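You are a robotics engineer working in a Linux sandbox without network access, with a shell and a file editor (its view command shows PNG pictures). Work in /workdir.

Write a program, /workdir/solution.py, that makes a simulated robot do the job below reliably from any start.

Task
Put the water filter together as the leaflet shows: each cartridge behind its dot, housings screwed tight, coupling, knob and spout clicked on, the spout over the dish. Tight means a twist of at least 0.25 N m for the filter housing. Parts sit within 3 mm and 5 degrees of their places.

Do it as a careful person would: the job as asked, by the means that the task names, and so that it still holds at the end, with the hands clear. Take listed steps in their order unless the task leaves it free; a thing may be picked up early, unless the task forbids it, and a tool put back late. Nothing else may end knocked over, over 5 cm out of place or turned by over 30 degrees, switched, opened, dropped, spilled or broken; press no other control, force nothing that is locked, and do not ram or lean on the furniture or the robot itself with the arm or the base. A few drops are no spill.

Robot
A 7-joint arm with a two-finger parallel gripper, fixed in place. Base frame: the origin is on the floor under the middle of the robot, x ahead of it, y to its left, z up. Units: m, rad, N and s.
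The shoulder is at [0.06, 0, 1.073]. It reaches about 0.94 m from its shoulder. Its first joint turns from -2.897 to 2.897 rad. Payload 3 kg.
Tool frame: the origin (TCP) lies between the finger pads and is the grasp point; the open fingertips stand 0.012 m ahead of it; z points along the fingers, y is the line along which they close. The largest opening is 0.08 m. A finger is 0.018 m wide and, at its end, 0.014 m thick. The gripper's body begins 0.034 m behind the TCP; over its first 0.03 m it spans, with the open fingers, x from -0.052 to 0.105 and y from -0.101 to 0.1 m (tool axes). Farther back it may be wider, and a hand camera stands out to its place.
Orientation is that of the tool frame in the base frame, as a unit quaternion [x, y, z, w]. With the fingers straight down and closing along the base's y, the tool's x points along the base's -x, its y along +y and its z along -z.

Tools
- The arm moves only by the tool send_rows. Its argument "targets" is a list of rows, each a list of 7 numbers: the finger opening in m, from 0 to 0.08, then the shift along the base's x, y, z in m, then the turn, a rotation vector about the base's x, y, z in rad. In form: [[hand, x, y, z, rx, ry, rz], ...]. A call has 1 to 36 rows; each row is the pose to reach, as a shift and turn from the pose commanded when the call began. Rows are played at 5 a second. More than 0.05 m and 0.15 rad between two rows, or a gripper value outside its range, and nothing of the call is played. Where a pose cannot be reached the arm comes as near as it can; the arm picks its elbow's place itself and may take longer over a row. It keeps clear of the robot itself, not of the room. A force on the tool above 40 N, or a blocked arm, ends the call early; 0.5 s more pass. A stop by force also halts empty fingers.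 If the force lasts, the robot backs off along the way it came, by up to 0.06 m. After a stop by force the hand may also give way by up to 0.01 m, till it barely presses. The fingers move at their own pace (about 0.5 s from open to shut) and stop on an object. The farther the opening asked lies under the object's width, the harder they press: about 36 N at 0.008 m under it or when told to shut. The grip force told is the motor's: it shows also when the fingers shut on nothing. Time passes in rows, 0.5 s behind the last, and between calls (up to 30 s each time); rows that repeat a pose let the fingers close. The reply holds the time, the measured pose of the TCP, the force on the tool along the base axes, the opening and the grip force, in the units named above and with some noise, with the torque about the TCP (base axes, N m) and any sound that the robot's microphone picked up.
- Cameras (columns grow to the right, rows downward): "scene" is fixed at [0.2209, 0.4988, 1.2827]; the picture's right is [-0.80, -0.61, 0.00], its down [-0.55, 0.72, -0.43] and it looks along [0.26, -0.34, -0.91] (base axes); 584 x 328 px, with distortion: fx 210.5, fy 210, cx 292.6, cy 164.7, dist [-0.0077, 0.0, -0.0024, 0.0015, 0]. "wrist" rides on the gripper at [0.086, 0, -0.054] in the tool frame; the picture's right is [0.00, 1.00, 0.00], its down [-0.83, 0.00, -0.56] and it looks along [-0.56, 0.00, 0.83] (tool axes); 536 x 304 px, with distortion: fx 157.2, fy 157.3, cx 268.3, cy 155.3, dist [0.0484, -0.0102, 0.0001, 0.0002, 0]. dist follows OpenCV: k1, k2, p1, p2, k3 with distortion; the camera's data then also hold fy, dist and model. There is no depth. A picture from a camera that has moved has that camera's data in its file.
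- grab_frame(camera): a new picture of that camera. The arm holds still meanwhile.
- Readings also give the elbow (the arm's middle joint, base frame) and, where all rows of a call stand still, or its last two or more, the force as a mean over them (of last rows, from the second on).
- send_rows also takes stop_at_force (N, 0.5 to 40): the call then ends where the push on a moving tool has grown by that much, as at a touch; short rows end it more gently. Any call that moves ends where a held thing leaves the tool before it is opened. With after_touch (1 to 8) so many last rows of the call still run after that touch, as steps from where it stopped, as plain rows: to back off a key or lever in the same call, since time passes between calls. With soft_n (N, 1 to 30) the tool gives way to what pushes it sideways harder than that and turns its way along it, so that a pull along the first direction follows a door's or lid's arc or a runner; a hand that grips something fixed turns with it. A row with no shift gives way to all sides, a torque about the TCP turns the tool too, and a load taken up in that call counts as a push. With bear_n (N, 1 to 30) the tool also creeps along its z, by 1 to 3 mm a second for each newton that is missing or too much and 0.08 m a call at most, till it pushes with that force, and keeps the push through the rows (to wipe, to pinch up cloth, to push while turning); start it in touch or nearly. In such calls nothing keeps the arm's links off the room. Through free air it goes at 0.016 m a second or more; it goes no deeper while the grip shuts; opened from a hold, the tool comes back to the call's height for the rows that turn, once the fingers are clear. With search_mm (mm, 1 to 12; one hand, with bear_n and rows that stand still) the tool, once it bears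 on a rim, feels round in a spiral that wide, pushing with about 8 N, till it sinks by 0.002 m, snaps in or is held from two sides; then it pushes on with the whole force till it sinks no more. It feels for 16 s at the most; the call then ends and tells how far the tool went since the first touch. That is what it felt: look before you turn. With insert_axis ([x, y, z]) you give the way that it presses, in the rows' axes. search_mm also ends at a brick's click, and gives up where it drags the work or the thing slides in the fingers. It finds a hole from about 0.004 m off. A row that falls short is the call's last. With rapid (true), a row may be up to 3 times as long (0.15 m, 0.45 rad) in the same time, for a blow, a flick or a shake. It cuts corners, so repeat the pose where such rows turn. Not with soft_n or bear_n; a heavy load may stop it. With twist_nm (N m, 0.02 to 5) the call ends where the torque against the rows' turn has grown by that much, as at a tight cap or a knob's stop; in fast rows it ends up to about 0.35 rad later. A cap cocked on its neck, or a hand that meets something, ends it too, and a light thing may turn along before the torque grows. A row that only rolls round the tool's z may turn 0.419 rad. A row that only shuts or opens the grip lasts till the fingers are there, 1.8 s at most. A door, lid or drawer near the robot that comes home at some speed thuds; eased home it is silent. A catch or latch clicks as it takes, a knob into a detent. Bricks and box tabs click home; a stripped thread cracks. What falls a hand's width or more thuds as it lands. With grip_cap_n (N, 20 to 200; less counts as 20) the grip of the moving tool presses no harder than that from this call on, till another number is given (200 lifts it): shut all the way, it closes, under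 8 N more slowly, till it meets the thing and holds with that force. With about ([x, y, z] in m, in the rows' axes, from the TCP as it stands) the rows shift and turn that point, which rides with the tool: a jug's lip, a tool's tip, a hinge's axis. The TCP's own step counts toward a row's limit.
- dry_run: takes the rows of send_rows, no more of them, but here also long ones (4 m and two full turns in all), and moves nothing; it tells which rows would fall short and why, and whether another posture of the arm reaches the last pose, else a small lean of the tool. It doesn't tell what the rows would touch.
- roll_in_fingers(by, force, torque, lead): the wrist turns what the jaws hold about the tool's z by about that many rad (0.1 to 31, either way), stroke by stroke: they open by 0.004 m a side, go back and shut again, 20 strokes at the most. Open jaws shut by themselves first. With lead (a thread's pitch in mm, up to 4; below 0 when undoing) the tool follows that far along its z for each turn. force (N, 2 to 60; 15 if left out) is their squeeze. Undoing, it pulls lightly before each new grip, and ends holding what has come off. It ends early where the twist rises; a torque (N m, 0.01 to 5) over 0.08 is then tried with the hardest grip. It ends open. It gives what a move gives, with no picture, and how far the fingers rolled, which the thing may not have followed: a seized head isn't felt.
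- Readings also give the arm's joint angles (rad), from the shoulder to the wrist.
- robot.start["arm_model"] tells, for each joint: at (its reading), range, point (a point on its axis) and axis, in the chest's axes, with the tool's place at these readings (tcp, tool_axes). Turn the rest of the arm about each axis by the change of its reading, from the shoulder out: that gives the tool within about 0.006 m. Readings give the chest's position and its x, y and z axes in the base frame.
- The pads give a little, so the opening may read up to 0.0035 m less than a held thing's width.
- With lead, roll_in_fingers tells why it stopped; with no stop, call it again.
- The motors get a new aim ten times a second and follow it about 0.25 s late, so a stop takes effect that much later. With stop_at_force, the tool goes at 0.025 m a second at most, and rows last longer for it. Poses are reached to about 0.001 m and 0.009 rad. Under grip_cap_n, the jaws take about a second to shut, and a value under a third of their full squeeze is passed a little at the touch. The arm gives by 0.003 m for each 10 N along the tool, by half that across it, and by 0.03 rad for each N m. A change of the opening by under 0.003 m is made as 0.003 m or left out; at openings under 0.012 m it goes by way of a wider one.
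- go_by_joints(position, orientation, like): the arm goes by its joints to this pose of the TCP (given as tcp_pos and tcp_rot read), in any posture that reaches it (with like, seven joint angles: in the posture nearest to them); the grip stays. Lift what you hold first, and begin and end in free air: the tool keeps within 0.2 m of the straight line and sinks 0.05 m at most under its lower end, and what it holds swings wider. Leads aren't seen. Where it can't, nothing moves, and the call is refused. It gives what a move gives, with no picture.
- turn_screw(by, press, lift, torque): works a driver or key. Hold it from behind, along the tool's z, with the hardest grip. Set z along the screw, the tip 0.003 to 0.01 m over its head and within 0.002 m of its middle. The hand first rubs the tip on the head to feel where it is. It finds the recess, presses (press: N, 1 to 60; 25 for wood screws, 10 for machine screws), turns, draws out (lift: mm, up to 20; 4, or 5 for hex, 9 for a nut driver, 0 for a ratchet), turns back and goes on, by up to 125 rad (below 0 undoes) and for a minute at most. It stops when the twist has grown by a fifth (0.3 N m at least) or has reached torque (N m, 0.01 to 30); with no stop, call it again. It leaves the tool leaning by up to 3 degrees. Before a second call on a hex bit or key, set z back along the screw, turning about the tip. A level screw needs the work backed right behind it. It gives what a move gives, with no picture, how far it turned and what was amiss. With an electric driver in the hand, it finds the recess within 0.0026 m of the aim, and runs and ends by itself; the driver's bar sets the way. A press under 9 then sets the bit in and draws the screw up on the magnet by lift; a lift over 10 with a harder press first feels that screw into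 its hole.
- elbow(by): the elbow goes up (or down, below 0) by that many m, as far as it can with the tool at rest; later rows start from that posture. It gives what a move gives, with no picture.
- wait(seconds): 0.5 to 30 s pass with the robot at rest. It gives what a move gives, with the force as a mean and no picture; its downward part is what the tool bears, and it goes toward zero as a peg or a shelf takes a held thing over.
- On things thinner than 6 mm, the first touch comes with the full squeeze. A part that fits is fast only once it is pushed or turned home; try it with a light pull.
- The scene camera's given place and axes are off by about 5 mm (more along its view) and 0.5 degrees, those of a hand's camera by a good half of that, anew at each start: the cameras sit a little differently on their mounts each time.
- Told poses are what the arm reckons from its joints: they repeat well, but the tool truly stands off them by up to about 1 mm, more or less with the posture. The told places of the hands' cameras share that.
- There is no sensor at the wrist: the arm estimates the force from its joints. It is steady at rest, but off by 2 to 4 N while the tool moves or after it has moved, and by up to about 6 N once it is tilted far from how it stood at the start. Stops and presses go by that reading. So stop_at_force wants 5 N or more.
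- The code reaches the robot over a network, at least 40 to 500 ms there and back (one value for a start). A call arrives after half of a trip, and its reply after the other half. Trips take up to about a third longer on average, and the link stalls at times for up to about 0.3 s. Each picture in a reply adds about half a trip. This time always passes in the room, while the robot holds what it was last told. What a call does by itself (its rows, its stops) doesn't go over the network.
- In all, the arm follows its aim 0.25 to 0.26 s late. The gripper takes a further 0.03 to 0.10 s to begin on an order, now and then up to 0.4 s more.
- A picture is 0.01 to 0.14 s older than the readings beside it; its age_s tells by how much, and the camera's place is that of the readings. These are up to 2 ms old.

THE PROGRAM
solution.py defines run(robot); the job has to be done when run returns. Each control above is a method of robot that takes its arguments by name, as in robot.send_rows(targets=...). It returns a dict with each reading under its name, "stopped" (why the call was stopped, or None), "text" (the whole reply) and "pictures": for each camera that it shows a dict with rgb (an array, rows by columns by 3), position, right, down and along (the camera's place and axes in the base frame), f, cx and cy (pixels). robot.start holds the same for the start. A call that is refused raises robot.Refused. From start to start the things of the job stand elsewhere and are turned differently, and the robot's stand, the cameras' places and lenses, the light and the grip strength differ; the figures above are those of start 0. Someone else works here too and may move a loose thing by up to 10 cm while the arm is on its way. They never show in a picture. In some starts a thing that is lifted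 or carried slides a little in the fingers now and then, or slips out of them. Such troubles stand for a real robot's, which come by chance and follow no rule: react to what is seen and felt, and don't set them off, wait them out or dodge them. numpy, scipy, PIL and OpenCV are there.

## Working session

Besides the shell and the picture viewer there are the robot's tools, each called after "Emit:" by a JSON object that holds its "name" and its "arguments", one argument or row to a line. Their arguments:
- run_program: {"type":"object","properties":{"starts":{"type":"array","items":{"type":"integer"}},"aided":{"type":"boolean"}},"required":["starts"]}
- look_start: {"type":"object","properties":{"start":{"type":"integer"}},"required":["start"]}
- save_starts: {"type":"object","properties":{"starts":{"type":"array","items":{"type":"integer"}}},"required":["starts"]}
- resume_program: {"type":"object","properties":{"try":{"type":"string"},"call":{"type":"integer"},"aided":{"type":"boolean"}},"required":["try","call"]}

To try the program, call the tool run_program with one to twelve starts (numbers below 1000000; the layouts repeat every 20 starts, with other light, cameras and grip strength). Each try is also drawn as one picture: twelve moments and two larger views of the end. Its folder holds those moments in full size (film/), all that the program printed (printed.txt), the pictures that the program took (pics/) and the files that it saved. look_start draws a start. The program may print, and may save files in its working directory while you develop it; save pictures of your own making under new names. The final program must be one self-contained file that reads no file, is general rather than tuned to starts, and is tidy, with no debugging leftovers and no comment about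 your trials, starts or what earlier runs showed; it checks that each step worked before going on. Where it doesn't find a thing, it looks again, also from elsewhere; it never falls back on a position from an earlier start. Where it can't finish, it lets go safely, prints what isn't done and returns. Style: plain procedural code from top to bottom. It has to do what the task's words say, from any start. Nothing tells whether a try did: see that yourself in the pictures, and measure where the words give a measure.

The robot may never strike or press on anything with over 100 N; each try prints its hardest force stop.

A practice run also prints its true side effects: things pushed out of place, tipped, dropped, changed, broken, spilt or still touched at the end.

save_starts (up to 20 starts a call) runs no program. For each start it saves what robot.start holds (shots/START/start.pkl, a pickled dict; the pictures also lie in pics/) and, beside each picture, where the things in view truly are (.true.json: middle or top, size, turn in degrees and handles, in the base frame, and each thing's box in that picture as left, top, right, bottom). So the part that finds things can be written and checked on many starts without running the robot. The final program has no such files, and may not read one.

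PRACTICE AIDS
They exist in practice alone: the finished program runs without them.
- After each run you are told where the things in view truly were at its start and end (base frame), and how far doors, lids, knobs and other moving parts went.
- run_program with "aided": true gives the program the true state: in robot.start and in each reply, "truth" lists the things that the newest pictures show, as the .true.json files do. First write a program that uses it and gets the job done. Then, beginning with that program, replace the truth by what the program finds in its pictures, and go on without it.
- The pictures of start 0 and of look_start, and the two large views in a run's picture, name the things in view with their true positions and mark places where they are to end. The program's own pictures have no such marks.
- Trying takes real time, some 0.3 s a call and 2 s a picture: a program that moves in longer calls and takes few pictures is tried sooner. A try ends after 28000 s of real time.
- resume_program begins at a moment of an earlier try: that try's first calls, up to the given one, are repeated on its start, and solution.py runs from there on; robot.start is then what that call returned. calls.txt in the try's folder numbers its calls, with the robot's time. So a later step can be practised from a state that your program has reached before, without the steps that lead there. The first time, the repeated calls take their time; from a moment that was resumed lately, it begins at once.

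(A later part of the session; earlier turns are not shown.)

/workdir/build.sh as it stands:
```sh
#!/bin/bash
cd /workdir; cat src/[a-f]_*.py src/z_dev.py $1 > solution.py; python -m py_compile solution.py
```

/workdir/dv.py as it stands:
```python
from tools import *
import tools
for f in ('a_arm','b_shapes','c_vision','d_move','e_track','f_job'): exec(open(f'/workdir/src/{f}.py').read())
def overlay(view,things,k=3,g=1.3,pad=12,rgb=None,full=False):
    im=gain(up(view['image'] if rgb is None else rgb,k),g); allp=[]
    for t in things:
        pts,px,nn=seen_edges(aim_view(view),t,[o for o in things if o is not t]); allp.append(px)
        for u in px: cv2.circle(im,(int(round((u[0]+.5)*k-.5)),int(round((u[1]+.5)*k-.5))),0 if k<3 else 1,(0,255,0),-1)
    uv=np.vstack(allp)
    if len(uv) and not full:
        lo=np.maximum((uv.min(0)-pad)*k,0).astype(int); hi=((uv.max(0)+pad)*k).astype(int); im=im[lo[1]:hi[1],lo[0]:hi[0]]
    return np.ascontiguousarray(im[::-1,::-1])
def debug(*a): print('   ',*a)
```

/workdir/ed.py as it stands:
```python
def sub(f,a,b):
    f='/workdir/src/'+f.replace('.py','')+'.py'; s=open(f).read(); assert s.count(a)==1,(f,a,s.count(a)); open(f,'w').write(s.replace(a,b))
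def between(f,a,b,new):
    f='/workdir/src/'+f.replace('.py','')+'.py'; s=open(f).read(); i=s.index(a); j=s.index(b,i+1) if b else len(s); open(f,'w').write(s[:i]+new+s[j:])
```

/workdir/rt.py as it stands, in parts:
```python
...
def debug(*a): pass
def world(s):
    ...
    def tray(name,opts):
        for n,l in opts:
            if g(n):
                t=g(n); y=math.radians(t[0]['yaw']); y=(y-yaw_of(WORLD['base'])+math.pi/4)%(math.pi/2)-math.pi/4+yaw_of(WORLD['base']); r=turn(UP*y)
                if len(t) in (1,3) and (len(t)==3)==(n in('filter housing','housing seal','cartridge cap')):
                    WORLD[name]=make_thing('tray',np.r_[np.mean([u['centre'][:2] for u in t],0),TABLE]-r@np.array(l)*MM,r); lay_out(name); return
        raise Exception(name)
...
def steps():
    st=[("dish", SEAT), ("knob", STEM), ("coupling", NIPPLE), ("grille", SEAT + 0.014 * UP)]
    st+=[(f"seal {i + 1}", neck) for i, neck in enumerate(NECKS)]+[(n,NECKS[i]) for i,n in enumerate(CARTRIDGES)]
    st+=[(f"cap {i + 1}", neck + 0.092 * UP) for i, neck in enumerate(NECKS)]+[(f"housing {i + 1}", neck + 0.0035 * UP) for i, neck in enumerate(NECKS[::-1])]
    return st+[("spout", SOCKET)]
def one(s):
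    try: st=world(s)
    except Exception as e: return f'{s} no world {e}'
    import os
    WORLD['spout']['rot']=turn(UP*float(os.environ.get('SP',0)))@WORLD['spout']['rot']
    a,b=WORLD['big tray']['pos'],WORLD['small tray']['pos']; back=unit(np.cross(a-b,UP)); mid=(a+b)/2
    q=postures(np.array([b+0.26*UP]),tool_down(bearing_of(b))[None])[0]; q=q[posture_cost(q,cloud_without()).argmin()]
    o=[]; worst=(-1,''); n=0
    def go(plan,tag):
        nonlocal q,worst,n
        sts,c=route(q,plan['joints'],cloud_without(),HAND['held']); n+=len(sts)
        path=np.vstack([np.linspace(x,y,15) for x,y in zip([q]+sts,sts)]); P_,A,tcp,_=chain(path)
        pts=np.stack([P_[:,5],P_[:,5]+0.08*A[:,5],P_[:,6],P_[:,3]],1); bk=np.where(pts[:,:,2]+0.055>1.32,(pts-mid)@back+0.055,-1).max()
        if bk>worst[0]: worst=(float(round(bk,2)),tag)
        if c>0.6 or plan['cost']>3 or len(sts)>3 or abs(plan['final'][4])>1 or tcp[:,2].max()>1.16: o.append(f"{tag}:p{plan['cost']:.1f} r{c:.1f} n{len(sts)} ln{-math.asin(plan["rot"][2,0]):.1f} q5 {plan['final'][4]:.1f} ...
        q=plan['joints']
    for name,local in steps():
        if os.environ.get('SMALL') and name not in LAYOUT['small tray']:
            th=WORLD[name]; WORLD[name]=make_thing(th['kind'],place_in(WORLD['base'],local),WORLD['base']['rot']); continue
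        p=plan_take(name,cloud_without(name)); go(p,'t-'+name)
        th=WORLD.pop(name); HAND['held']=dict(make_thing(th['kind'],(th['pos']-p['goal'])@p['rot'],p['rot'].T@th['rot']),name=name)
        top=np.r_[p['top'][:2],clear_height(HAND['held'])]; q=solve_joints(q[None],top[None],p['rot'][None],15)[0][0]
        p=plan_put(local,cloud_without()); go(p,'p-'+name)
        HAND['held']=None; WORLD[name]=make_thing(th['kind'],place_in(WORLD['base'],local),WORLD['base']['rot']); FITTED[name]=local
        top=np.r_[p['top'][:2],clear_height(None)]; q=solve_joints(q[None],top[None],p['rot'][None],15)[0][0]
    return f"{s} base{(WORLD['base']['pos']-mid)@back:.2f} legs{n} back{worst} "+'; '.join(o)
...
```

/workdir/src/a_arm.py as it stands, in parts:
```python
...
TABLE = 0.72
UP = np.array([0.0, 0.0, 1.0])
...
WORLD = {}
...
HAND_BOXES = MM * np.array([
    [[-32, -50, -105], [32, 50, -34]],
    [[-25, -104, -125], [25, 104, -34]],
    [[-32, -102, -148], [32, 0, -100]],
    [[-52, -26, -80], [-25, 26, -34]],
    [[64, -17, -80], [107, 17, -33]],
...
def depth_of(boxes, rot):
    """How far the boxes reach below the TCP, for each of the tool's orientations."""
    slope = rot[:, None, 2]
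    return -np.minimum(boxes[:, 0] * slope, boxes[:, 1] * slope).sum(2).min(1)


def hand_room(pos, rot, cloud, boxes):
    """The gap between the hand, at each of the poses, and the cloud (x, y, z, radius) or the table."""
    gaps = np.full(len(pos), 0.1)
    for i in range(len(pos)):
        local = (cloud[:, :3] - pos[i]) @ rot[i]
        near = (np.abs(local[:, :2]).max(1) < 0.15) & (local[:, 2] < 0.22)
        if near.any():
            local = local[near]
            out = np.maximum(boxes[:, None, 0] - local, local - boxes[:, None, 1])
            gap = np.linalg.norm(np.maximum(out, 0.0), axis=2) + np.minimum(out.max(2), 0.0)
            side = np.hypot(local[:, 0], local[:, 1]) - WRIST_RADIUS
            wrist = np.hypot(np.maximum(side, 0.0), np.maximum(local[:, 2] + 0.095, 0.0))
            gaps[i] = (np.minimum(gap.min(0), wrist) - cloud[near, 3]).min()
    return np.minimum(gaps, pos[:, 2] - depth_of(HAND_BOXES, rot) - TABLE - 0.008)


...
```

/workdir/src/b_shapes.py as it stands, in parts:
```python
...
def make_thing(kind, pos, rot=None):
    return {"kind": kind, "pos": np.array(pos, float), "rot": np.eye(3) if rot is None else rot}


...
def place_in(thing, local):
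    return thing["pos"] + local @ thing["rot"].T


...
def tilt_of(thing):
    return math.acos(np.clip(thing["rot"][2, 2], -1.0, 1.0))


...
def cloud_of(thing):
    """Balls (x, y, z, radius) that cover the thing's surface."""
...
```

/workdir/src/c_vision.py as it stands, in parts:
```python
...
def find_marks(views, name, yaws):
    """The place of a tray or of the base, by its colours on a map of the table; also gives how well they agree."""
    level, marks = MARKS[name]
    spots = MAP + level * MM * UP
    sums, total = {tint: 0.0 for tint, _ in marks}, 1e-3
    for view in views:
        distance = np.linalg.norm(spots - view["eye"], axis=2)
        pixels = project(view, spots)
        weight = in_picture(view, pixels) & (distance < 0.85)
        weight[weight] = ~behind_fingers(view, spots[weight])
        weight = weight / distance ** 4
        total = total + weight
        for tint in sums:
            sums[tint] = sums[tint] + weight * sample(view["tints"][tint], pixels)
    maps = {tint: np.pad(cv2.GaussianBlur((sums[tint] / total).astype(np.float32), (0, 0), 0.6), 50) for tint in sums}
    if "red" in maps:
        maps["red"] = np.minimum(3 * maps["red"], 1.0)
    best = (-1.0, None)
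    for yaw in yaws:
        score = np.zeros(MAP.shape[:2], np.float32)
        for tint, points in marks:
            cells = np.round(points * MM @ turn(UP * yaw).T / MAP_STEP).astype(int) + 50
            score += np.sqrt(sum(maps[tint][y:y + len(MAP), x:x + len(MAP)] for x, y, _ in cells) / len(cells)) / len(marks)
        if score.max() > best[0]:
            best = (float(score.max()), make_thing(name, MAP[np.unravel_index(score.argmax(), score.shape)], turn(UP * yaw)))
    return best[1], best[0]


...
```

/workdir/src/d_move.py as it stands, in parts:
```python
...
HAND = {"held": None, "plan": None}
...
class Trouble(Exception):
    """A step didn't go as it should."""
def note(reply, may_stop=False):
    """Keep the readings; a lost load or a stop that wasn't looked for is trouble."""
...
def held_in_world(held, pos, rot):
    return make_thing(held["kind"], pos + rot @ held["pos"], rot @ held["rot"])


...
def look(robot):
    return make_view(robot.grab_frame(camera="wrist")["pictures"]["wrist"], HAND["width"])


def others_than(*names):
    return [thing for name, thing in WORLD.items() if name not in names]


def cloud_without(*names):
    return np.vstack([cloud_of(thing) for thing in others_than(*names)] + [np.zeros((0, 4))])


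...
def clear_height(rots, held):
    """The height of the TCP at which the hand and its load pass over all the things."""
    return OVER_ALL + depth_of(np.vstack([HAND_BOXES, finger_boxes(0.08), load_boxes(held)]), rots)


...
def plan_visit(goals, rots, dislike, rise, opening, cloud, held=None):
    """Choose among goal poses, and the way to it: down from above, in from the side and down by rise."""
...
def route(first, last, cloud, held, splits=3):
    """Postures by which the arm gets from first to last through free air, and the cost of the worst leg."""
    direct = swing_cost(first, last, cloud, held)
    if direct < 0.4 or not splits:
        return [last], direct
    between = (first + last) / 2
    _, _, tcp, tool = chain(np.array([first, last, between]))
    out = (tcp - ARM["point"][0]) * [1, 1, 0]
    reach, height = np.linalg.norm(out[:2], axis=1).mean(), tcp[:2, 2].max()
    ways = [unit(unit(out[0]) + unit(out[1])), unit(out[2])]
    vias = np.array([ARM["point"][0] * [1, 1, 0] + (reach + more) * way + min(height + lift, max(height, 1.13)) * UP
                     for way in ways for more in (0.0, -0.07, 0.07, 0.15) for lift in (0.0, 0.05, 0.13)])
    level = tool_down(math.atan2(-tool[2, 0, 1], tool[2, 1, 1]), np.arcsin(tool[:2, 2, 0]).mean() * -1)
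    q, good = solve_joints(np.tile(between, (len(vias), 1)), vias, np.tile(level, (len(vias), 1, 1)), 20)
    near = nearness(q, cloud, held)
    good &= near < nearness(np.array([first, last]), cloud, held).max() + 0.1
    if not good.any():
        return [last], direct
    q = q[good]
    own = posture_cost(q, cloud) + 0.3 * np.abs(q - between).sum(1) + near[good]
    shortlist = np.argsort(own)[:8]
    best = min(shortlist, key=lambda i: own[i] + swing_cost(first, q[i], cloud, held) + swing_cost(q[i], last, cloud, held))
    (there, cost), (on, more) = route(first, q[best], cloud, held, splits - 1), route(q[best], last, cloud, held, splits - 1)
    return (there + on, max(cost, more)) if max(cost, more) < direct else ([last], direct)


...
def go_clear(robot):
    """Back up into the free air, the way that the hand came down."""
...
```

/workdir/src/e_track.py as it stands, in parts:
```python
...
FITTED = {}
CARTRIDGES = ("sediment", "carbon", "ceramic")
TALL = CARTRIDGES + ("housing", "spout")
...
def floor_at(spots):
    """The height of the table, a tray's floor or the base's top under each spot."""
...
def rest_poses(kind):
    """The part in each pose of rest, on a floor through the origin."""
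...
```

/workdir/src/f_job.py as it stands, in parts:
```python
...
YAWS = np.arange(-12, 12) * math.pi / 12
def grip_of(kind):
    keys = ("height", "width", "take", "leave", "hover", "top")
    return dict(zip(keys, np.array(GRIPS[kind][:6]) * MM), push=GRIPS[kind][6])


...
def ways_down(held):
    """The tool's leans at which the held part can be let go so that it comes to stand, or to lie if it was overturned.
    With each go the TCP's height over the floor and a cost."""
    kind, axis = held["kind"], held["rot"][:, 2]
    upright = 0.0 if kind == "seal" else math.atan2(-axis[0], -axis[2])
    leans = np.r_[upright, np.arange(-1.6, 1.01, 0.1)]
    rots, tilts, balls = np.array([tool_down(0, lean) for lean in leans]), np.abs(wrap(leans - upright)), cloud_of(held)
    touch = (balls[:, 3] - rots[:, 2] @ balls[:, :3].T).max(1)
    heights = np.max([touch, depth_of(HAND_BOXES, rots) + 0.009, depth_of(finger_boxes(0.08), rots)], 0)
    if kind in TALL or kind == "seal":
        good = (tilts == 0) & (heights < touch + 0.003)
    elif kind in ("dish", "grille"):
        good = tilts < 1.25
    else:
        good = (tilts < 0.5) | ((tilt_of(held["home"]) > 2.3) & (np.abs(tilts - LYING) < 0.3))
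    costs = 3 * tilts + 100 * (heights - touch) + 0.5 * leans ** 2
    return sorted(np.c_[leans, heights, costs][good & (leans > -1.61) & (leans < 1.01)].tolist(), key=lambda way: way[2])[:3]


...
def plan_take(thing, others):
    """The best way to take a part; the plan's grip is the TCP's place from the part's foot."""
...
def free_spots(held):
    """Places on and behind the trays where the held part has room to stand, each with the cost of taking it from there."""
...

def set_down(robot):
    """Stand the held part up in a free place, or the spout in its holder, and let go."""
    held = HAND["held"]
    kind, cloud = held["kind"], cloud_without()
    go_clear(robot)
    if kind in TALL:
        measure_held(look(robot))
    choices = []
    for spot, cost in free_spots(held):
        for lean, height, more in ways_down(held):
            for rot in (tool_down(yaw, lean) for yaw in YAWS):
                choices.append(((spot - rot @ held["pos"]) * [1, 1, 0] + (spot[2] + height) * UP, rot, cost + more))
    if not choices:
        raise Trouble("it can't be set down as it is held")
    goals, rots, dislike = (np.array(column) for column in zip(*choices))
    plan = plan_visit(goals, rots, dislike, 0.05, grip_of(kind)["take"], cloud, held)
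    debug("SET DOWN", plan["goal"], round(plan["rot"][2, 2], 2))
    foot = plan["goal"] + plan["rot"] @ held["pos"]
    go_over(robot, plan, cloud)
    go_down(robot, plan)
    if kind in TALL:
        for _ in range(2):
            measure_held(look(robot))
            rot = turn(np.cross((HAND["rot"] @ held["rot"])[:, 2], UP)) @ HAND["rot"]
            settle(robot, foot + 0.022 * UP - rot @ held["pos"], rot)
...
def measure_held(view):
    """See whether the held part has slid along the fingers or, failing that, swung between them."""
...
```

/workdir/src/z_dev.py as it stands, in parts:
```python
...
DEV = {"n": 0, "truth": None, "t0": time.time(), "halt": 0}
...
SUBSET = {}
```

```bash
cd /workdir && cat > t.py <<'E'
from ed import *
between('f_job','def set_down(robot):','    debug("SET DOWN"','''def plan_set_down(held, cloud):
    choices = []
    for spot, cost in free_spots(held):
        for lean, height, more in ways_down(held):
            for rot in (tool_down(yaw, lean) for yaw in YAWS):
                choices.append(((spot - rot @ held["pos"]) * [1, 1, 0] + (spot[2] + height) * UP, rot, cost + more))
    if not choices:
        raise Trouble("it can't be set down as it is held")
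    goals, rots, dislike = (np.array(column) for column in zip(*choices))
    return plan_visit(goals, rots, dislike, 0.05, grip_of(held["kind"])["take"], cloud, held)


def set_down(robot):
    """Stand the held part up in a free place, or the spout in its holder, and let go."""
    held = HAND["held"]
    kind, cloud = held["kind"], cloud_without()
    go_clear(robot)
    if kind in TALL:
        measure_held(look(robot))
    plan = plan_set_down(held, cloud)
''')
s=open('rt.py').read()
s=s.replace("make_thing('tray',","make_thing(name,").replace("plan_take(name,cloud_without(name))","plan_take(WORLD[name],others_than(name))").replace("clear_height(HAND['held'])","clear_height(p['rot'][None],HAND['held'])[0]").replace("clear_height(None)","clear_height(p['rot'][None],None)[0]")
open('rt.py','w').write(s)
E
python t.py; cat > rf.py <<'E'
from rt import *
import time
def lean(r): return math.atan2(-r[2,0],-r[2,2])
def one(s):
    try: world(s)
    except Exception as e: return ''
    rng=np.random.default_rng(s); o=[]
    for name,local in steps():
        th=WORLD.pop(name); kind=th['kind']; seat=place_in(WORLD['base'],local)
        if rng.random()<0.25 and kind!='grille':
            P=[p for p in rest_poses(kind) if tilt_of(p)>0.3]; cloud=cloud_without()
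            for _ in range(200):
                p=P[rng.integers(len(P))] if kind not in('knob','cap') or rng.random()<0.6 else P[-1]
                at=th['pos']+rng.random()*(seat-th['pos'])+rng.normal(size=3)*0.06; at[2]=floor_at(at[None])[0]
                f=dict(p,pos=p['pos']+at); c=cloud_of(f)
                if at[2]<TABLE+0.01 and np.linalg.norm(at[:2])>0.33 and np.linalg.norm(c[:,None,:3]-cloud[None,:,:3],axis=2).min()>0.011: break
            t0=time.time(); txt=f"{name} {math.degrees(tilt_of(f)):.0f} r{np.linalg.norm(at[:2]):.2f}:"
            try:
                p=plan_take(f,others_than()); txt+=f" take {p['cost']:.1f} l{lean(p['rot']):.2f}"
                held=dict(make_thing(kind,(f['pos']-p['goal'])@p['rot'],p['rot'].T@f['rot']),name=name,home=f)
                d=plan_set_down(held,cloud); st,c=route(p['joints'],d['joints'],cloud,held)
                txt+=f" down {d['cost']:.1f} l{lean(d['rot']):.2f} h{(d['goal'][2]-TABLE)*1e3:.0f} q5 {d['final'][4]:.1f} route {c:.1f}/{len(st)}"
            except Trouble as e: txt+=' '+str(e)
            o.append(f"{s} {txt} {time.time()-t0:.0f}s")
        WORLD[name]=make_thing(kind,seat,WORLD['base']['rot']); FITTED[name]=local
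    return '\n'.join(o)
if __name__=='__main__':
    from multiprocessing import Pool
    for r in Pool(2).imap(one,[int(x) for x in sys.argv[1:]] or range(20)): print(r,flush=True)
E
export OMP_NUM_THREADS=1 OPENBLAS_NUM_THREADS=1; timeout 560 python rf.py 0 1 2 3 5 6 7 9 11 12
```

```text
0 coupling 90 r0.41: take 9.6 l0.27 down 6.7 l-0.90 h33 q5 0.3 route 0.0/3 9s
0 seal 1 29 r0.65: take 0.5 l-0.00 down 0.5 l-0.00 h35 q5 0.0 route 0.0/1 2s
0 ceramic 90 r0.43: take 1.5 l-0.00 down 4.9 l-1.57 h72 q5 -0.1 route 0.0/1 6s
1 coupling 90 r0.50: take 18.7 l0.35 down 5.6 l-0.80 h27 q5 0.5 route 0.2/4 7s
1 seal 1 29 r0.47: take 0.0 l-0.00 down 0.5 l-0.00 h40 q5 -0.0 route 0.0/1 3s
1 seal 2 29 r0.57: take 0.3 l-0.00 down 0.5 l-0.00 h40 q5 -0.0 route 0.0/1 2s
1 sediment 90 r0.48: take 1.2 l0.15 down 1.7 l-1.42 h72 q5 -0.1 route 0.0/1 6s
1 cap 3 90 r0.45: take 23.4 l-0.15 down 12.1 l1.00 h85 q5 0.1 route 0.0/1 12s
2 seal 3 29 r0.50: take 0.3 l-0.00 down 0.4 l-0.00 h39 q5 -0.0 route 0.0/1 2s
2 cap 1 90 r0.41: take 5.2 l0.27 down 7.4 l-0.90 h33 q5 0.2 route 0.0/3 9s
3 dish 180 r0.58: take 10.4 l0.35 down 26.9 l-1.60 h67 q5 -0.9 route 0.0/4 5s
3 seal 2 29 r0.54: take 0.0 l-0.00 down 0.5 l-0.00 h40 q5 -0.0 route 0.0/1 2s
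3 cap 2 180 r0.48: take 8.5 l0.27 down 11.7 l-1.10 h44 q5 -0.4 route 0.1/3 7s
5 seal 1 29 r0.43: take 0.1 l-0.00 down 0.5 l-0.00 h36 q5 0.0 route 0.0/1 3s
5 cap 1 90 r0.42: take 13.0 l-0.15 down 12.7 l1.00 h85 q5 -0.1 route 0.0/1 10s
5 cap 2 90 r0.34: take 24.7 l-0.00 down 10.2 l-1.20 h49 q5 -0.0 route 0.0/2 16s
5 cap 3 180 r0.47: take 9.1 l0.35 down 11.6 l-1.00 h38 q5 0.1 route 0.0/1 13s
5 spout 90 r0.65: take 6.7 l0.35 down 0.7 l-1.22 h137 q5 0.0 route 0.0/1 1s<string>:177: RuntimeWarning: invalid value encountered in arcsin
numpy/linalg/_linalg.py:2431: RuntimeWarning: invalid value encountered in det
  r = _umath_linalg.det(a, signature=signature)
multiprocessing.pool.RemoteTraceback: 
"""
Traceback (most recent call last):
  File "/workdir/rf.py", line 21, in one
    d=plan_set_down(held,cloud); st,c=route(p['joints'],d['joints'],cloud,held)
                                      ~~~~~^^^^^^^^^^^^^^^^^^^^^^^^^^^^^^^^^^^^
  File "<string>", line 178, in route
  File "<string>", line 95, in solve_joints
  File "<string>", line 27, in turn_of
  File "scipy/spatial/transform/_rotation.pyx", line 1159, in scipy.spatial.transform._rotation.Rotation.from_matrix
numpy.linalg.LinAlgError: SVD did not converge
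"""

The above exception was the direct cause of the following exception:

Traceback (most recent call last):
  File "/workdir/rf.py", line 29, in <module>
    for r in Pool(2).imap(one,[int(x) for x in sys.argv[1:]] or range(20)): print(r,flush=True)
             ~~~~~~~~~~~~^^^^^^^^^^^^^^^^^^^^^^^^^^^^^^^^^^^^^^^^^^^^^^^^^
numpy.linalg.LinAlgError: SVD did not converge
```

```bash
cd /workdir && cat > t.py <<'E'
from ed import *
sub('d_move','np.arcsin(tool[:2, 2, 0]).mean() * -1)','np.arctan2(-tool[:2, 2, 0], -tool[:2, 2, 2]).mean())')
sub('a_arm','pos[:, 2] - depth_of(HAND_BOXES, rot) - TABLE - 0.008)','4 * (pos[:, 2] - depth_of(HAND_BOXES, rot) - TABLE - 0.004))')
sub('f_job','''good & (leans > -1.61) & (leans < 1.01)]''','''good & (leans > -1.61) & (leans < 1.01) & (heights < touch + 0.045)]''')
sub('f_job','''    return sorted(np.c_[leans, heights, costs][good & (leans > -1.61) & (leans < 1.01) & (heights < touch + 0.045)].tolist(), key=lambda way: way[2])[:3]''','''    good &= (leans > -1.61) & (leans < 1.01) & (heights < touch + 0.045)
    return sorted(np.c_[leans, heights, costs][good].tolist(), key=lambda way: way[2])[:3]''')
E
python t.py; export OMP_NUM_THREADS=1 OPENBLAS_NUM_THREADS=1; timeout 560 python rf.py 0 1 3 5 6 7 9 11 12 13 18 | grep -v seal
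```

```text
0 coupling 90 r0.41: take 9.6 l0.27 down 5.3 l-0.90 h33 q5 0.2 route 0.0/1 7s
0 ceramic 90 r0.43: take 1.5 l-0.00 down 4.9 l-1.57 h72 q5 -0.1 route 0.0/1 6s
1 coupling 90 r0.50: take 18.7 l0.35 down 2.6 l-0.80 h23 q5 -0.0 route 0.0/2 6s
1 sediment 90 r0.48: take 1.2 l0.15 down 1.7 l-1.42 h72 q5 -0.1 route 0.0/1 6s
1 cap 3 90 r0.45: take 39.7 l-0.30 down 11.0 l-1.40 h58 q5 0.2 route 0.0/3 15s
3 dish 180 r0.58: take 8.9 l0.42 down 17.6 l-1.50 h62 q5 -1.1 route 0.0/3 5s
3 cap 2 180 r0.48: take 7.8 l0.35 down 8.6 l-1.00 h38 q5 0.4 route 0.0/2 7s
5 cap 1 90 r0.42: take 33.5 l-0.30 down 10.3 l-1.40 h54 q5 -1.5 route 0.0/1 14s
5 cap 2 90 r0.34: take 24.7 l-0.00 down 10.1 l-1.10 h44 q5 -0.6 route 0.0/1 16s
5 cap 3 180 r0.47: take 8.3 l0.42 down 9.3 l-0.90 h33 q5 1.0 route 0.0/1 14s
5 spout 90 r0.65: take 3.2 l0.35 down 0.7 l-1.22 h137 q5 0.0 route 0.0/1 1s
6 ceramic 90 r0.58: take 42.5 l-0.00 down 5.4 l-1.57 h72 q5 0.4 route 0.0/2 7s
7 housing 3 90 r0.71: take 0.9 l0.35 down 0.9 l-1.22 h130 q5 -0.1 route 0.0/1 4s
9 carbon 90 r0.69: take 17.8 l0.42 down 1.2 l-1.15 h72 q5 0.1 route 0.0/2 5s
9 housing 3 90 r0.93: the place is out of reach 0s
9 spout 90 r0.70: take 1.6 l0.27 down 1.0 l-1.30 h136 q5 0.1 route 15.6/2 1s
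11 dish 180 r0.35: take 12.9 l0.42 down 19.0 l-1.50 h62 q5 -0.6 route 0.0/2 6s
11 coupling 90 r0.42: take 11.3 l0.27 down 5.4 l-0.90 h33 q5 0.2 route 0.0/2 6s
11 carbon 90 r0.46: take 8.1 l-0.00 down 5.0 l-1.57 h72 q5 0.1 route 0.0/2 7s
11 cap 2 180 r0.47: take 9.5 l0.35 down 10.7 l-1.00 h38 q5 0.2 route 0.0/2 13s
12 coupling 90 r0.75: take 14.2 l-0.15 down 10.9 l-1.30 h54 q5 0.1 route 0.0/3 3s
12 cap 1 180 r0.56: take 7.6 l0.35 down 8.9 l-1.00 h34 q5 -0.5 route 0.0/3 7s
12 housing 2 90 r0.75: take 34.3 l-0.00 down 1.8 l-1.57 h130 q5 -0.3 route 0.0/4 4s
13 cap 1 90 r0.47: take 3.5 l0.35 down 3.6 l-0.80 h23 q5 0.0 route 0.0/1 10s
18 ceramic 90 r0.42: take 37.8 l-0.00 down 5.0 l-1.57 h72 q5 -0.0 route 0.0/1 9s
```

```bash
cd /workdir && cat > exp_drop.py <<'E'

SUBSET.update({0: ("knob", "coupling"), 1: ("seal",), 2: CARTRIDGES, 4: ("housing",), 5: ("spout",), 6: ("dish", "grille", "spout"), 12: 1, 14: CARTRIDGES, 16: ("housing",), 15: ("spout", "knob")})
DROPS = {0: ["knob", "knob", "coupling", "coupling"], 1: ["seal 1", "seal 2", "seal 3"], 2: list(CARTRIDGES), 4: ["housing 1", "housing 3"], 5: ["spout", "spout"],
         6: ["dish", "grille", "spout"], 12: ["cap 2", "cap 2"], 14: list(CARTRIDGES), 16: ["housing 2", "housing 3"], 15: ["knob", "spout"]}
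RNG = []
real_put = put
def put(robot, local):
    name, drops = HAND["held"]["name"], DROPS.get(DEV["layout"], [])
    if name not in drops:
        return real_put(robot, local)
    drops.remove(name)
    if not RNG: RNG.append(np.random.default_rng(DEV["layout"] + 100))
    rng = RNG[0]
    go_clear(robot)
    way = (place_in(WORLD["base"], local) - HAND["pos"]) * [1, 1, 0]; part = rng.choice([0.1, 0.25, 0.45]); n = max(2, int(np.linalg.norm(way) * part / 0.025))
    rows = [[0.0, *(way * part * (i + 1) / n).tolist(), 0, 0, 0] for i in range(n)]
    rows += [[0.08, *(way * part * (n + 1 + (i > 0)) / n).tolist(), 0, 0, 0] for i in range(5)]
    held, HAND["held"], HAND["opening"] = HAND["held"], None, 0.08
    note(robot.send_rows(targets=rows))
    thing = held_in_world(held, HAND["pos"], HAND["rot"])
    WORLD[name] = dict(thing, pos=np.r_[thing["pos"][:2], TABLE], lost=True)
    raise Trouble("DROPPED on purpose")
E
./build.sh exp_drop.py
```

```text
(no output)
```

Emit:
{"name": "run_program", "arguments": {
  "starts": [0,1,2,4,5,6,14,16],
  "aided": true
}}

```text
start 0: the program ran to its end; ended at 1194 s after 563 calls; force stops 1, the hardest at 40 N; side effects: none; picture: runs/032_start0/film.png
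truly, at the start (base frame, m): water filter base middle [0.464, 0.142, 0.744], turned -86.0 degrees; housing seal middle [0.297, 0.552, 0.734], turned -2.0 degrees; sediment cartridge middle [0.371, 0.384, 0.775], turned -2.0 degrees; cartridge cap middle [0.318, -0.104, 0.733], turned -5.0 degrees; housing seal middle [0.294, 0.467, 0.734], turned -2.0 degrees; carbon cartridge middle [0.376, 0.544, 0.775], turned -2.0 degrees; cartridge cap middle [0.312, -0.174, 0.733], turned -5.0 degrees; housing seal middle [0.291, 0.382, 0.734], turned -2.0 degrees; ceramic cartridge middle [0.374, 0.464, 0.775], turned -2.0 degrees; cartridge cap middle [0.306, -0.243, 0.733], turned -5.0 degrees; drip dish middle [0.392, -0.12, 0.733], turned -5.0 degrees; drip grille middle [0.382, -0.24, 0.736], turned -5.0 degrees; filter housing middle [0.457, 0.546, 0.79], turned -2.0 degrees; filter housing middle [0.453, 0.461, 0.79], turned -2.0 degrees; filter housing middle [0.45, 0.376, 0.79], turned -2.0 degrees; inlet coupling middle [0.471, -0.112, 0.738], turned -5.0 degrees
truly, at the end (base frame, m): water filter base middle [0.465, 0.144, 0.744], turned -86.0 degrees; housing seal middle [0.297, 0.552, 0.734], turned -2.0 degrees; sediment cartridge middle [0.371, 0.384, 0.775], turned -2.0 degrees; cartridge cap middle [0.318, -0.104, 0.733], turned -5.0 degrees; housing seal middle [0.294, 0.467, 0.734], turned -2.0 degrees; carbon cartridge middle [0.376, 0.544, 0.775], turned -2.0 degrees; cartridge cap middle [0.312, -0.174, 0.733], turned -5.0 degrees; housing seal middle [0.291, 0.382, 0.734], turned -2.0 degrees; ceramic cartridge middle [0.374, 0.464, 0.775], turned -2.0 degrees; cartridge cap middle [0.306, -0.243, 0.733], turned -5.0 degrees; drip dish middle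 [0.393, -0.12, 0.733], turned -5.0 degrees; drip grille middle [0.383, -0.24, 0.736], turned -5.0 degrees; filter housing middle [0.457, 0.546, 0.79], turned -2.0 degrees; filter housing middle [0.453, 0.461, 0.79], turned -2.0 degrees; filter housing middle [0.45, 0.376, 0.79], turned -2.0 degrees; inlet coupling middle [0.481, -0.046, 0.73], turned 62.0 degrees
knob: DROPPED on purpose
knob: DROPPED on purpose
coupling: DROPPED on purpose
coupling: the fingers met something on the way to the coupling
coupling: the fingers met something on the way to the coupling
coupling: the fingers met something on the way to the coupling
coupling: the fingers met something on the way to the coupling
coupling: the fingers met something on the way to the coupling
Not done: coupling

start 1: the program ran to its end; ended at 1115 s after 578 calls; force stops 0; side effects: none; picture: runs/032_start1/film.png
truly, at the start (base frame, m): water filter base middle [0.49, 0.143, 0.744], turned -99.0 degrees; housing seal middle [0.29, 0.57, 0.734], turned 1.0 degrees; sediment cartridge middle [0.372, 0.407, 0.775], turned 1.0 degrees; cartridge cap middle [0.28, -0.118, 0.733], turned 0.0 degrees; housing seal middle [0.291, 0.485, 0.734], turned 1.0 degrees; carbon cartridge middle [0.37, 0.567, 0.775], turned 1.0 degrees; cartridge cap middle [0.28, -0.188, 0.733], turned 0.0 degrees; housing seal middle [0.292, 0.4, 0.734], turned 1.0 degrees; ceramic cartridge middle [0.371, 0.487, 0.775], turned 1.0 degrees; cartridge cap middle [0.279, -0.258, 0.733], turned 0.0 degrees; drip dish middle [0.356, -0.128, 0.733], turned 0.0 degrees; drip grille middle [0.355, -0.248, 0.736], turned 0.0 degrees; filter housing middle [0.45, 0.573, 0.79], turned 1.0 degrees; filter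 housing middle [0.451, 0.488, 0.79], turned 1.0 degrees; filter housing middle [0.452, 0.403, 0.79], turned 1.0 degrees; inlet coupling middle [0.434, -0.114, 0.738], turned 0.0 degrees
truly, at the end (base frame, m): water filter base middle [0.49, 0.143, 0.744], turned -99.0 degrees; housing seal middle [0.537, 0.23, 0.752], turned -66.0 degrees; sediment cartridge middle [0.372, 0.407, 0.775], turned 1.0 degrees; cartridge cap middle [0.281, -0.118, 0.733], turned 0.0 degrees; housing seal middle [0.525, 0.152, 0.752], turned 74.0 degrees; carbon cartridge middle [0.37, 0.567, 0.775], turned 1.0 degrees; cartridge cap middle [0.281, -0.188, 0.733], turned 0.0 degrees; housing seal middle [0.512, 0.072, 0.752], turned -125.0 degrees; ceramic cartridge middle [0.371, 0.487, 0.775], turned 1.0 degrees; cartridge cap middle [0.28, -0.258, 0.733], turned 0.0 degrees; drip dish middle [0.357, -0.128, 0.733], turned 0.0 degrees; drip grille middle [0.357, -0.248, 0.736], turned 0.0 degrees; filter housing middle [0.45, 0.573, 0.79], turned 1.0 degrees; filter housing middle [0.451, 0.488, 0.79], turned 1.0 degrees; filter housing middle [0.452, 0.403, 0.79], turned 1.0 degrees; inlet coupling middle [0.435, -0.113, 0.738], turned 0.0 degrees
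seal 1: DROPPED on purpose
seal 2: the fingers met something on the way to the seal 2
seal 2: DROPPED on purpose
seal 2: the seal 2 slipped out of the fingers
seal 3: DROPPED on purpose
The water filter is put together.

start 2: the program ran to its end; ended at 3212 s after 1400 calls; force stops 1, the hardest at 40 N; side effects: none; picture: runs/032_start2/film.png
truly, at the start (base frame, m): water filter base middle [0.551, 0.141, 0.744], turned -88.0 degrees; housing seal middle [0.358, 0.56, 0.734], turned 1.0 degrees; sediment cartridge middle [0.441, 0.397, 0.775], turned 1.0 degrees; cartridge cap middle [0.341, -0.095, 0.733], turned 0.0 degrees; housing seal middle [0.36, 0.475, 0.734], turned 1.0 degrees; carbon cartridge middle [0.439, 0.557, 0.775], turned 1.0 degrees; cartridge cap middle [0.341, -0.165, 0.733], turned 0.0 degrees; housing seal middle [0.361, 0.391, 0.734], turned 1.0 degrees; ceramic cartridge middle [0.44, 0.477, 0.775], turned 1.0 degrees; cartridge cap middle [0.341, -0.235, 0.733], turned 0.0 degrees; drip dish middle [0.417, -0.105, 0.733], turned 0.0 degrees; drip grille middle [0.417, -0.225, 0.736], turned 0.0 degrees; filter housing middle [0.518, 0.563, 0.79], turned 1.0 degrees; filter housing middle [0.52, 0.478, 0.79], turned 1.0 degrees; filter housing middle [0.521, 0.393, 0.79], turned 1.0 degrees; inlet coupling middle [0.495, -0.09, 0.738], turned 0.0 degrees
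truly, at the end (base frame, m): water filter base middle [0.556, 0.141, 0.744], turned -90.0 degrees; sediment cartridge middle [0.589, 0.235, 0.801], turned -23.0 degrees; cartridge cap middle [0.341, -0.095, 0.733], turned 0.0 degrees; carbon cartridge middle [0.59, 0.153, 0.801], turned -97.0 degrees; cartridge cap middle [0.341, -0.165, 0.733], turned 0.0 degrees; housing seal middle [0.361, 0.391, 0.734], turned 1.0 degrees; ceramic cartridge middle [0.59, 0.074, 0.801], turned -125.0 degrees; cartridge cap middle [0.341, -0.235, 0.733], turned 0.0 degrees; drip dish middle [0.417, -0.105, 0.733], turned 0.0 degrees; drip grille middle [0.417, -0.225, 0.736], turned 0.0 degrees; filter housing middle [0.521, 0.564, 0.79], turned 2.0 degrees; filter housing middle [0.524, 0.475, 0.79], turned -5.0 degrees; filter housing middle [0.521, 0.393, 0.79], turned 1.0 degrees; inlet coupling middle [0.495, -0.09, 0.738], turned 0.0 degrees; tap knob middle [0.495, -0.24, 0.736], turned 0.0 degrees; tap spout middle [0.48, -0.165, 0.81], turned -90.0 degrees
The seal 1 isn't to be found.
sediment: DROPPED on purpose
sediment: the sediment slipped out of the fingers
sediment: the fingers met something on the way to the sediment
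sediment: the arm stopped: stopped in row 1: the force on the tool passed its limit at 40 N (the readings are from after the stop); the commanded pose is now the measured one
sediment: the sediment isn't on its seat
The sediment isn't to be found.
carbon: DROPPED on purpose
ceramic: DROPPED on purpose
ceramic: it can't be set down as it is held
Not done: sediment

start 4: the program ran to its end; ended at 1483 s after 701 calls; force stops 1, the hardest at 40 N; side effects: none; picture: runs/032_start4/film.png
truly, at the start (base frame, m): water filter base middle [0.505, 0.289, 0.744], turned -91.0 degrees; housing seal middle [0.338, 0.681, 0.734], turned 1.0 degrees; sediment cartridge middle [0.422, 0.519, 0.775], turned 1.0 degrees; cartridge cap middle [0.365, 0.039, 0.733], turned -5.0 degrees; housing seal middle [0.34, 0.596, 0.734], turned 1.0 degrees; carbon cartridge middle [0.418, 0.678, 0.775], turned 1.0 degrees; cartridge cap middle [0.358, -0.031, 0.733], turned -5.0 degrees; housing seal middle [0.343, 0.511, 0.734], turned 1.0 degrees; ceramic cartridge middle [0.42, 0.598, 0.775], turned 1.0 degrees; cartridge cap middle [0.352, -0.1, 0.733], turned -5.0 degrees; drip dish middle [0.44, 0.022, 0.733], turned -5.0 degrees; drip grille middle [0.429, -0.097, 0.736], turned -5.0 degrees; filter housing middle [0.498, 0.685, 0.79], turned 1.0 degrees; filter housing middle [0.5, 0.6, 0.79], turned 1.0 degrees; filter housing middle [0.503, 0.516, 0.79], turned 1.0 degrees; inlet coupling middle [0.519, 0.03, 0.738], turned -5.0 degrees
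truly, at the end (base frame, m): water filter base middle [0.505, 0.29, 0.744], turned -92.0 degrees; housing seal middle [0.338, 0.681, 0.734], turned 1.0 degrees; sediment cartridge middle [0.421, 0.519, 0.775], turned 2.0 degrees; cartridge cap middle [0.367, 0.038, 0.733], turned -4.0 degrees; housing seal middle [0.34, 0.596, 0.734], turned 1.0 degrees; carbon cartridge middle [0.418, 0.678, 0.775], turned 1.0 degrees; cartridge cap middle [0.362, -0.032, 0.733], turned -5.0 degrees; housing seal middle [0.343, 0.512, 0.734], turned 1.0 degrees; ceramic cartridge middle [0.42, 0.598, 0.775], turned 1.0 degrees; cartridge cap middle [0.356, -0.101, 0.733], turned -5.0 degrees; drip dish middle [0.442, 0.022, 0.733], turned -4.0 degrees; drip grille middle [0.433, -0.097, 0.736], turned -5.0 degrees; filter housing middle [0.541, 0.382, 0.82], turned 179.0 degrees; filter housing middle [0.538, 0.302, 0.821], turned 125.0 degrees; filter housing middle [0.535, 0.222, 0.82], turned 56.0 degrees; inlet coupling middle [0.521, 0.031, 0.738], turned -4.0 degrees
housing 1: DROPPED on purpose
housing 3: DROPPED on purpose
The water filter is put together.

start 5: the program ran to its end; ended at 609 s after 328 calls; force stops 0; side effects: none; picture: runs/032_start5/film.png
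truly, at the start (base frame, m): water filter base middle [0.429, 0.139, 0.744], turned -88.0 degrees; housing seal middle [0.252, 0.565, 0.734], turned -1.0 degrees; sediment cartridge middle [0.328, 0.398, 0.775], turned -1.0 degrees; cartridge cap middle [0.253, -0.141, 0.733], turned 5.0 degrees; housing seal middle [0.25, 0.48, 0.734], turned -1.0 degrees; carbon cartridge middle [0.332, 0.558, 0.775], turned -1.0 degrees; cartridge cap middle [0.259, -0.211, 0.733], turned 5.0 degrees; housing seal middle [0.248, 0.395, 0.734], turned -1.0 degrees; ceramic cartridge middle [0.33, 0.478, 0.775], turned -1.0 degrees; cartridge cap middle [0.265, -0.281, 0.733], turned 5.0 degrees; drip dish middle [0.33, -0.145, 0.733], turned 5.0 degrees; drip grille middle [0.34, -0.264, 0.736], turned 5.0 degrees; filter housing middle [0.412, 0.561, 0.79], turned -1.0 degrees; filter housing middle [0.41, 0.476, 0.79], turned -1.0 degrees; filter housing middle [0.408, 0.391, 0.79], turned -1.0 degrees; inlet coupling middle [0.406, -0.123, 0.738], turned 5.0 degrees
truly, at the end (base frame, m): water filter base middle [0.429, 0.139, 0.744], turned -88.0 degrees; housing seal middle [0.252, 0.565, 0.734], turned -1.0 degrees; sediment cartridge middle [0.328, 0.398, 0.775], turned -1.0 degrees; cartridge cap middle [0.253, -0.141, 0.733], turned 5.0 degrees; housing seal middle [0.25, 0.48, 0.734], turned -1.0 degrees; carbon cartridge middle [0.332, 0.558, 0.775], turned -1.0 degrees; cartridge cap middle [0.259, -0.211, 0.733], turned 5.0 degrees; housing seal middle [0.248, 0.395, 0.734], turned -1.0 degrees; ceramic cartridge middle [0.33, 0.478, 0.775], turned -1.0 degrees; cartridge cap middle [0.265, -0.281, 0.733], turned 5.0 degrees; drip dish middle [0.323, -0.157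, 0.733], turned 3.0 degrees; drip grille middle [0.34, -0.265, 0.736], turned 5.0 degrees; filter housing middle [0.412, 0.561, 0.79], turned -1.0 degrees; filter housing middle [0.41, 0.476, 0.79], turned -1.0 degrees; filter housing middle [0.408, 0.391, 0.79], turned -1.0 degrees; inlet coupling middle [0.406, -0.123, 0.738], turned 5.0 degrees
spout: DROPPED on purpose
spout: the fingers met something on the way to the spout
spout: the fingers met something on the way to the spout
spout: the spout doesn't stay in view
spout: the fingers met something on the way to the spout
spout: the fingers met something on the way to the spout
Not done: spout

start 6: the program ran to its end; ended at 1209 s after 621 calls; force stops 1, the hardest at 40 N; side effects: filter spout on the floor; picture: runs/032_start6/film.png
truly, at the start (base frame, m): water filter base middle [0.584, 0.148, 0.744], turned -73.0 degrees; housing seal middle [0.414, 0.59, 0.734], turned -6.0 degrees; sediment cartridge middle [0.477, 0.418, 0.775], turned -6.0 degrees; cartridge cap middle [0.404, -0.151, 0.733], turned 4.0 degrees; housing seal middle [0.405, 0.505, 0.734], turned -6.0 degrees; carbon cartridge middle [0.493, 0.577, 0.775], turned -6.0 degrees; cartridge cap middle [0.408, -0.221, 0.733], turned 4.0 degrees; housing seal middle [0.397, 0.421, 0.734], turned -6.0 degrees; ceramic cartridge middle [0.485, 0.497, 0.775], turned -6.0 degrees; cartridge cap middle [0.413, -0.291, 0.733], turned 4.0 degrees; drip dish middle [0.48, -0.157, 0.733], turned 4.0 degrees; drip grille middle [0.488, -0.276, 0.736], turned 4.0 degrees; filter housing middle [0.573, 0.574, 0.79], turned -6.0 degrees; filter housing middle [0.564, 0.489, 0.79], turned -6.0 degrees; filter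 housing middle [0.556, 0.405, 0.79], turned -6.0 degrees; inlet coupling middle [0.557, -0.137, 0.738], turned 4.0 degrees
truly, at the end (base frame, m): water filter base middle [0.599, 0.166, 0.744], turned -70.0 degrees; housing seal middle [0.414, 0.59, 0.734], turned -6.0 degrees; sediment cartridge middle [0.477, 0.418, 0.775], turned -6.0 degrees; cartridge cap middle [0.404, -0.151, 0.733], turned 4.0 degrees; housing seal middle [0.405, 0.505, 0.734], turned -6.0 degrees; carbon cartridge middle [0.493, 0.577, 0.775], turned -6.0 degrees; cartridge cap middle [0.408, -0.221, 0.733], turned 4.0 degrees; housing seal middle [0.397, 0.421, 0.734], turned -6.0 degrees; ceramic cartridge middle [0.485, 0.497, 0.775], turned -6.0 degrees; cartridge cap middle [0.413, -0.291, 0.733], turned 4.0 degrees; drip dish middle [0.6, 0.03, 0.737], turned 91.0 degrees; drip grille middle [0.6, 0.03, 0.746], turned 47.0 degrees; filter housing middle [0.573, 0.574, 0.79], turned -6.0 degrees; filter housing middle [0.564, 0.489, 0.79], turned -6.0 degrees; filter housing middle [0.556, 0.405, 0.79], turned -6.0 degrees; inlet coupling middle [0.557, -0.137, 0.738], turned 4.0 degrees
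dish: DROPPED on purpose
grille: DROPPED on purpose
spout: DROPPED on purpose
spout: the fingers met something on the way to the spout
spout: the fingers met something on the way to the spout
spout: the fingers met something on the way to the spout
spout: the arm stopped: stopped in row 1: the force on the tool passed its limit at 40 N (the readings are from after the stop); the commanded pose is now the measured one
spout: there is no room for the hand
Not done: spout

start 14: the program ran to its end; ended at 732 s after 401 calls; force stops 1, the hardest at 47 N; side effects: none; picture: runs/032_start14/film.png
truly, at the start (base frame, m): water filter base middle [0.547, 0.14, 0.744], turned -90.0 degrees; housing seal middle [0.342, 0.582, 0.734], turned 3.0 degrees; sediment cartridge middle [0.429, 0.42, 0.775], turned 3.0 degrees; cartridge cap middle [0.371, -0.119, 0.733], turned -12.0 degrees; housing seal middle [0.346, 0.497, 0.734], turned 3.0 degrees; carbon cartridge middle [0.422, 0.58, 0.775], turned 3.0 degrees; cartridge cap middle [0.356, -0.187, 0.733], turned -12.0 degrees; housing seal middle [0.35, 0.412, 0.734], turned 3.0 degrees; ceramic cartridge middle [0.426, 0.5, 0.775], turned 3.0 degrees; cartridge cap middle [0.341, -0.255, 0.733], turned -12.0 degrees; drip dish middle [0.443, -0.145, 0.733], turned -12.0 degrees; drip grille middle [0.417, -0.262, 0.736], turned -12.0 degrees; filter housing middle [0.502, 0.589, 0.79], turned 3.0 degrees; filter housing middle [0.506, 0.504, 0.79], turned 3.0 degrees; filter housing middle [0.509, 0.419, 0.79], turned 3.0 degrees; inlet coupling middle [0.523, -0.147, 0.738], turned -12.0 degrees
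truly, at the end (base frame, m): water filter base middle [0.555, 0.139, 0.744], turned -89.0 degrees; housing seal middle [0.342, 0.582, 0.734], turned 3.0 degrees; sediment cartridge middle [0.586, 0.234, 0.801], turned -14.0 degrees; cartridge cap middle [0.371, -0.119, 0.733], turned -12.0 degrees; housing seal middle [0.346, 0.497, 0.734], turned 3.0 degrees; carbon cartridge middle [0.51, 0.278, 0.738], turned 0.0 degrees; cartridge cap middle [0.356, -0.187, 0.733], turned -12.0 degrees; housing seal middle [0.35, 0.412, 0.734], turned 3.0 degrees; ceramic cartridge middle [0.59, 0.072, 0.801], turned 75.0 degrees; cartridge cap middle [0.341, -0.255, 0.733], turned -12.0 degrees; drip dish middle [0.443, -0.145, 0.733], turned -12.0 degrees; drip grille middle [0.417, -0.262, 0.736], turned -12.0 degrees; filter housing middle [0.502, 0.589, 0.79], turned 3.0 degrees; filter housing middle [0.506, 0.504, 0.79], turned 3.0 degrees; filter housing middle [0.509, 0.419, 0.79], turned 3.0 degrees; inlet coupling middle [0.523, -0.147, 0.738], turned -12.0 degrees
sediment: DROPPED on purpose
carbon: DROPPED on purpose
carbon: there is no room for the hand
carbon: there is no room for the hand
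carbon: there is no room for the hand
carbon: there is no room for the hand
carbon: there is no room for the hand
ceramic: DROPPED on purpose
ceramic: the fingers met something on the way to the ceramic
ceramic: the arm stopped: stopped in row 1: the force on the tool passed its limit at 47 N (the readings are from after the stop); the commanded pose is now the measured one
Not done: carbon

start 16: the program ran to its end; ended at 668 s after 235 calls; force stops 0; side effects: none; picture: runs/032_start16/film.png
truly, at the start (base frame, m): water filter base middle [0.502, 0.143, 0.744], turned -91.0 degrees; housing seal middle [0.356, 0.558, 0.734], turned 0.0 degrees; sediment cartridge middle [0.434, 0.393, 0.775], turned 0.0 degrees; cartridge cap middle [0.344, -0.138, 0.733], turned 2.0 degrees; housing seal middle [0.355, 0.473, 0.734], turned 0.0 degrees; carbon cartridge middle [0.436, 0.553, 0.775], turned 0.0 degrees; cartridge cap middle [0.346, -0.208, 0.733], turned 2.0 degrees; housing seal middle [0.354, 0.388, 0.734], turned 0.0 degrees; ceramic cartridge middle [0.435, 0.473, 0.775], turned 0.0 degrees; cartridge cap middle [0.349, -0.278, 0.733], turned 2.0 degrees; drip dish middle [0.42, -0.146, 0.733], turned 2.0 degrees; drip grille middle [0.424, -0.265, 0.736], turned 2.0 degrees; filter housing middle [0.516, 0.557, 0.79], turned 0.0 degrees; filter housing middle [0.515, 0.472, 0.79], turned 0.0 degrees; filter housing middle [0.514, 0.387, 0.79], turned 0.0 degrees; inlet coupling middle [0.498, -0.128, 0.738], turned 2.0 degrees
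truly, at the end (base frame, m): water filter base middle [0.501, 0.144, 0.744], turned -92.0 degrees; housing seal middle [0.356, 0.558, 0.734], turned 0.0 degrees; sediment cartridge middle [0.434, 0.393, 0.775], turned 0.0 degrees; cartridge cap middle [0.344, -0.138, 0.733], turned 2.0 degrees; housing seal middle [0.355, 0.473, 0.734], turned 0.0 degrees; carbon cartridge middle [0.436, 0.553, 0.775], turned 0.0 degrees; cartridge cap middle [0.346, -0.208, 0.733], turned 2.0 degrees; housing seal middle [0.354, 0.388, 0.734], turned 0.0 degrees; ceramic cartridge middle [0.435, 0.473, 0.775], turned 0.0 degrees; cartridge cap middle [0.349, -0.278, 0.733], turned 2.0 degrees; drip dish middle [0.42, -0.146, 0.733], turned 2.0 degrees; drip grille middle [0.424, -0.265, 0.736], turned 2.0 degrees; filter housing middle [0.537, 0.235, 0.82], turned 129.0 degrees; filter housing middle [0.534, 0.155, 0.82], turned 136.0 degrees; filter housing middle [0.53, 0.076, 0.82], turned 137.0 degrees; inlet coupling middle [0.498, -0.128, 0.738], turned 2.0 degrees
housing 2: DROPPED on purpose
housing 3: DROPPED on purpose
The water filter is put together.
```

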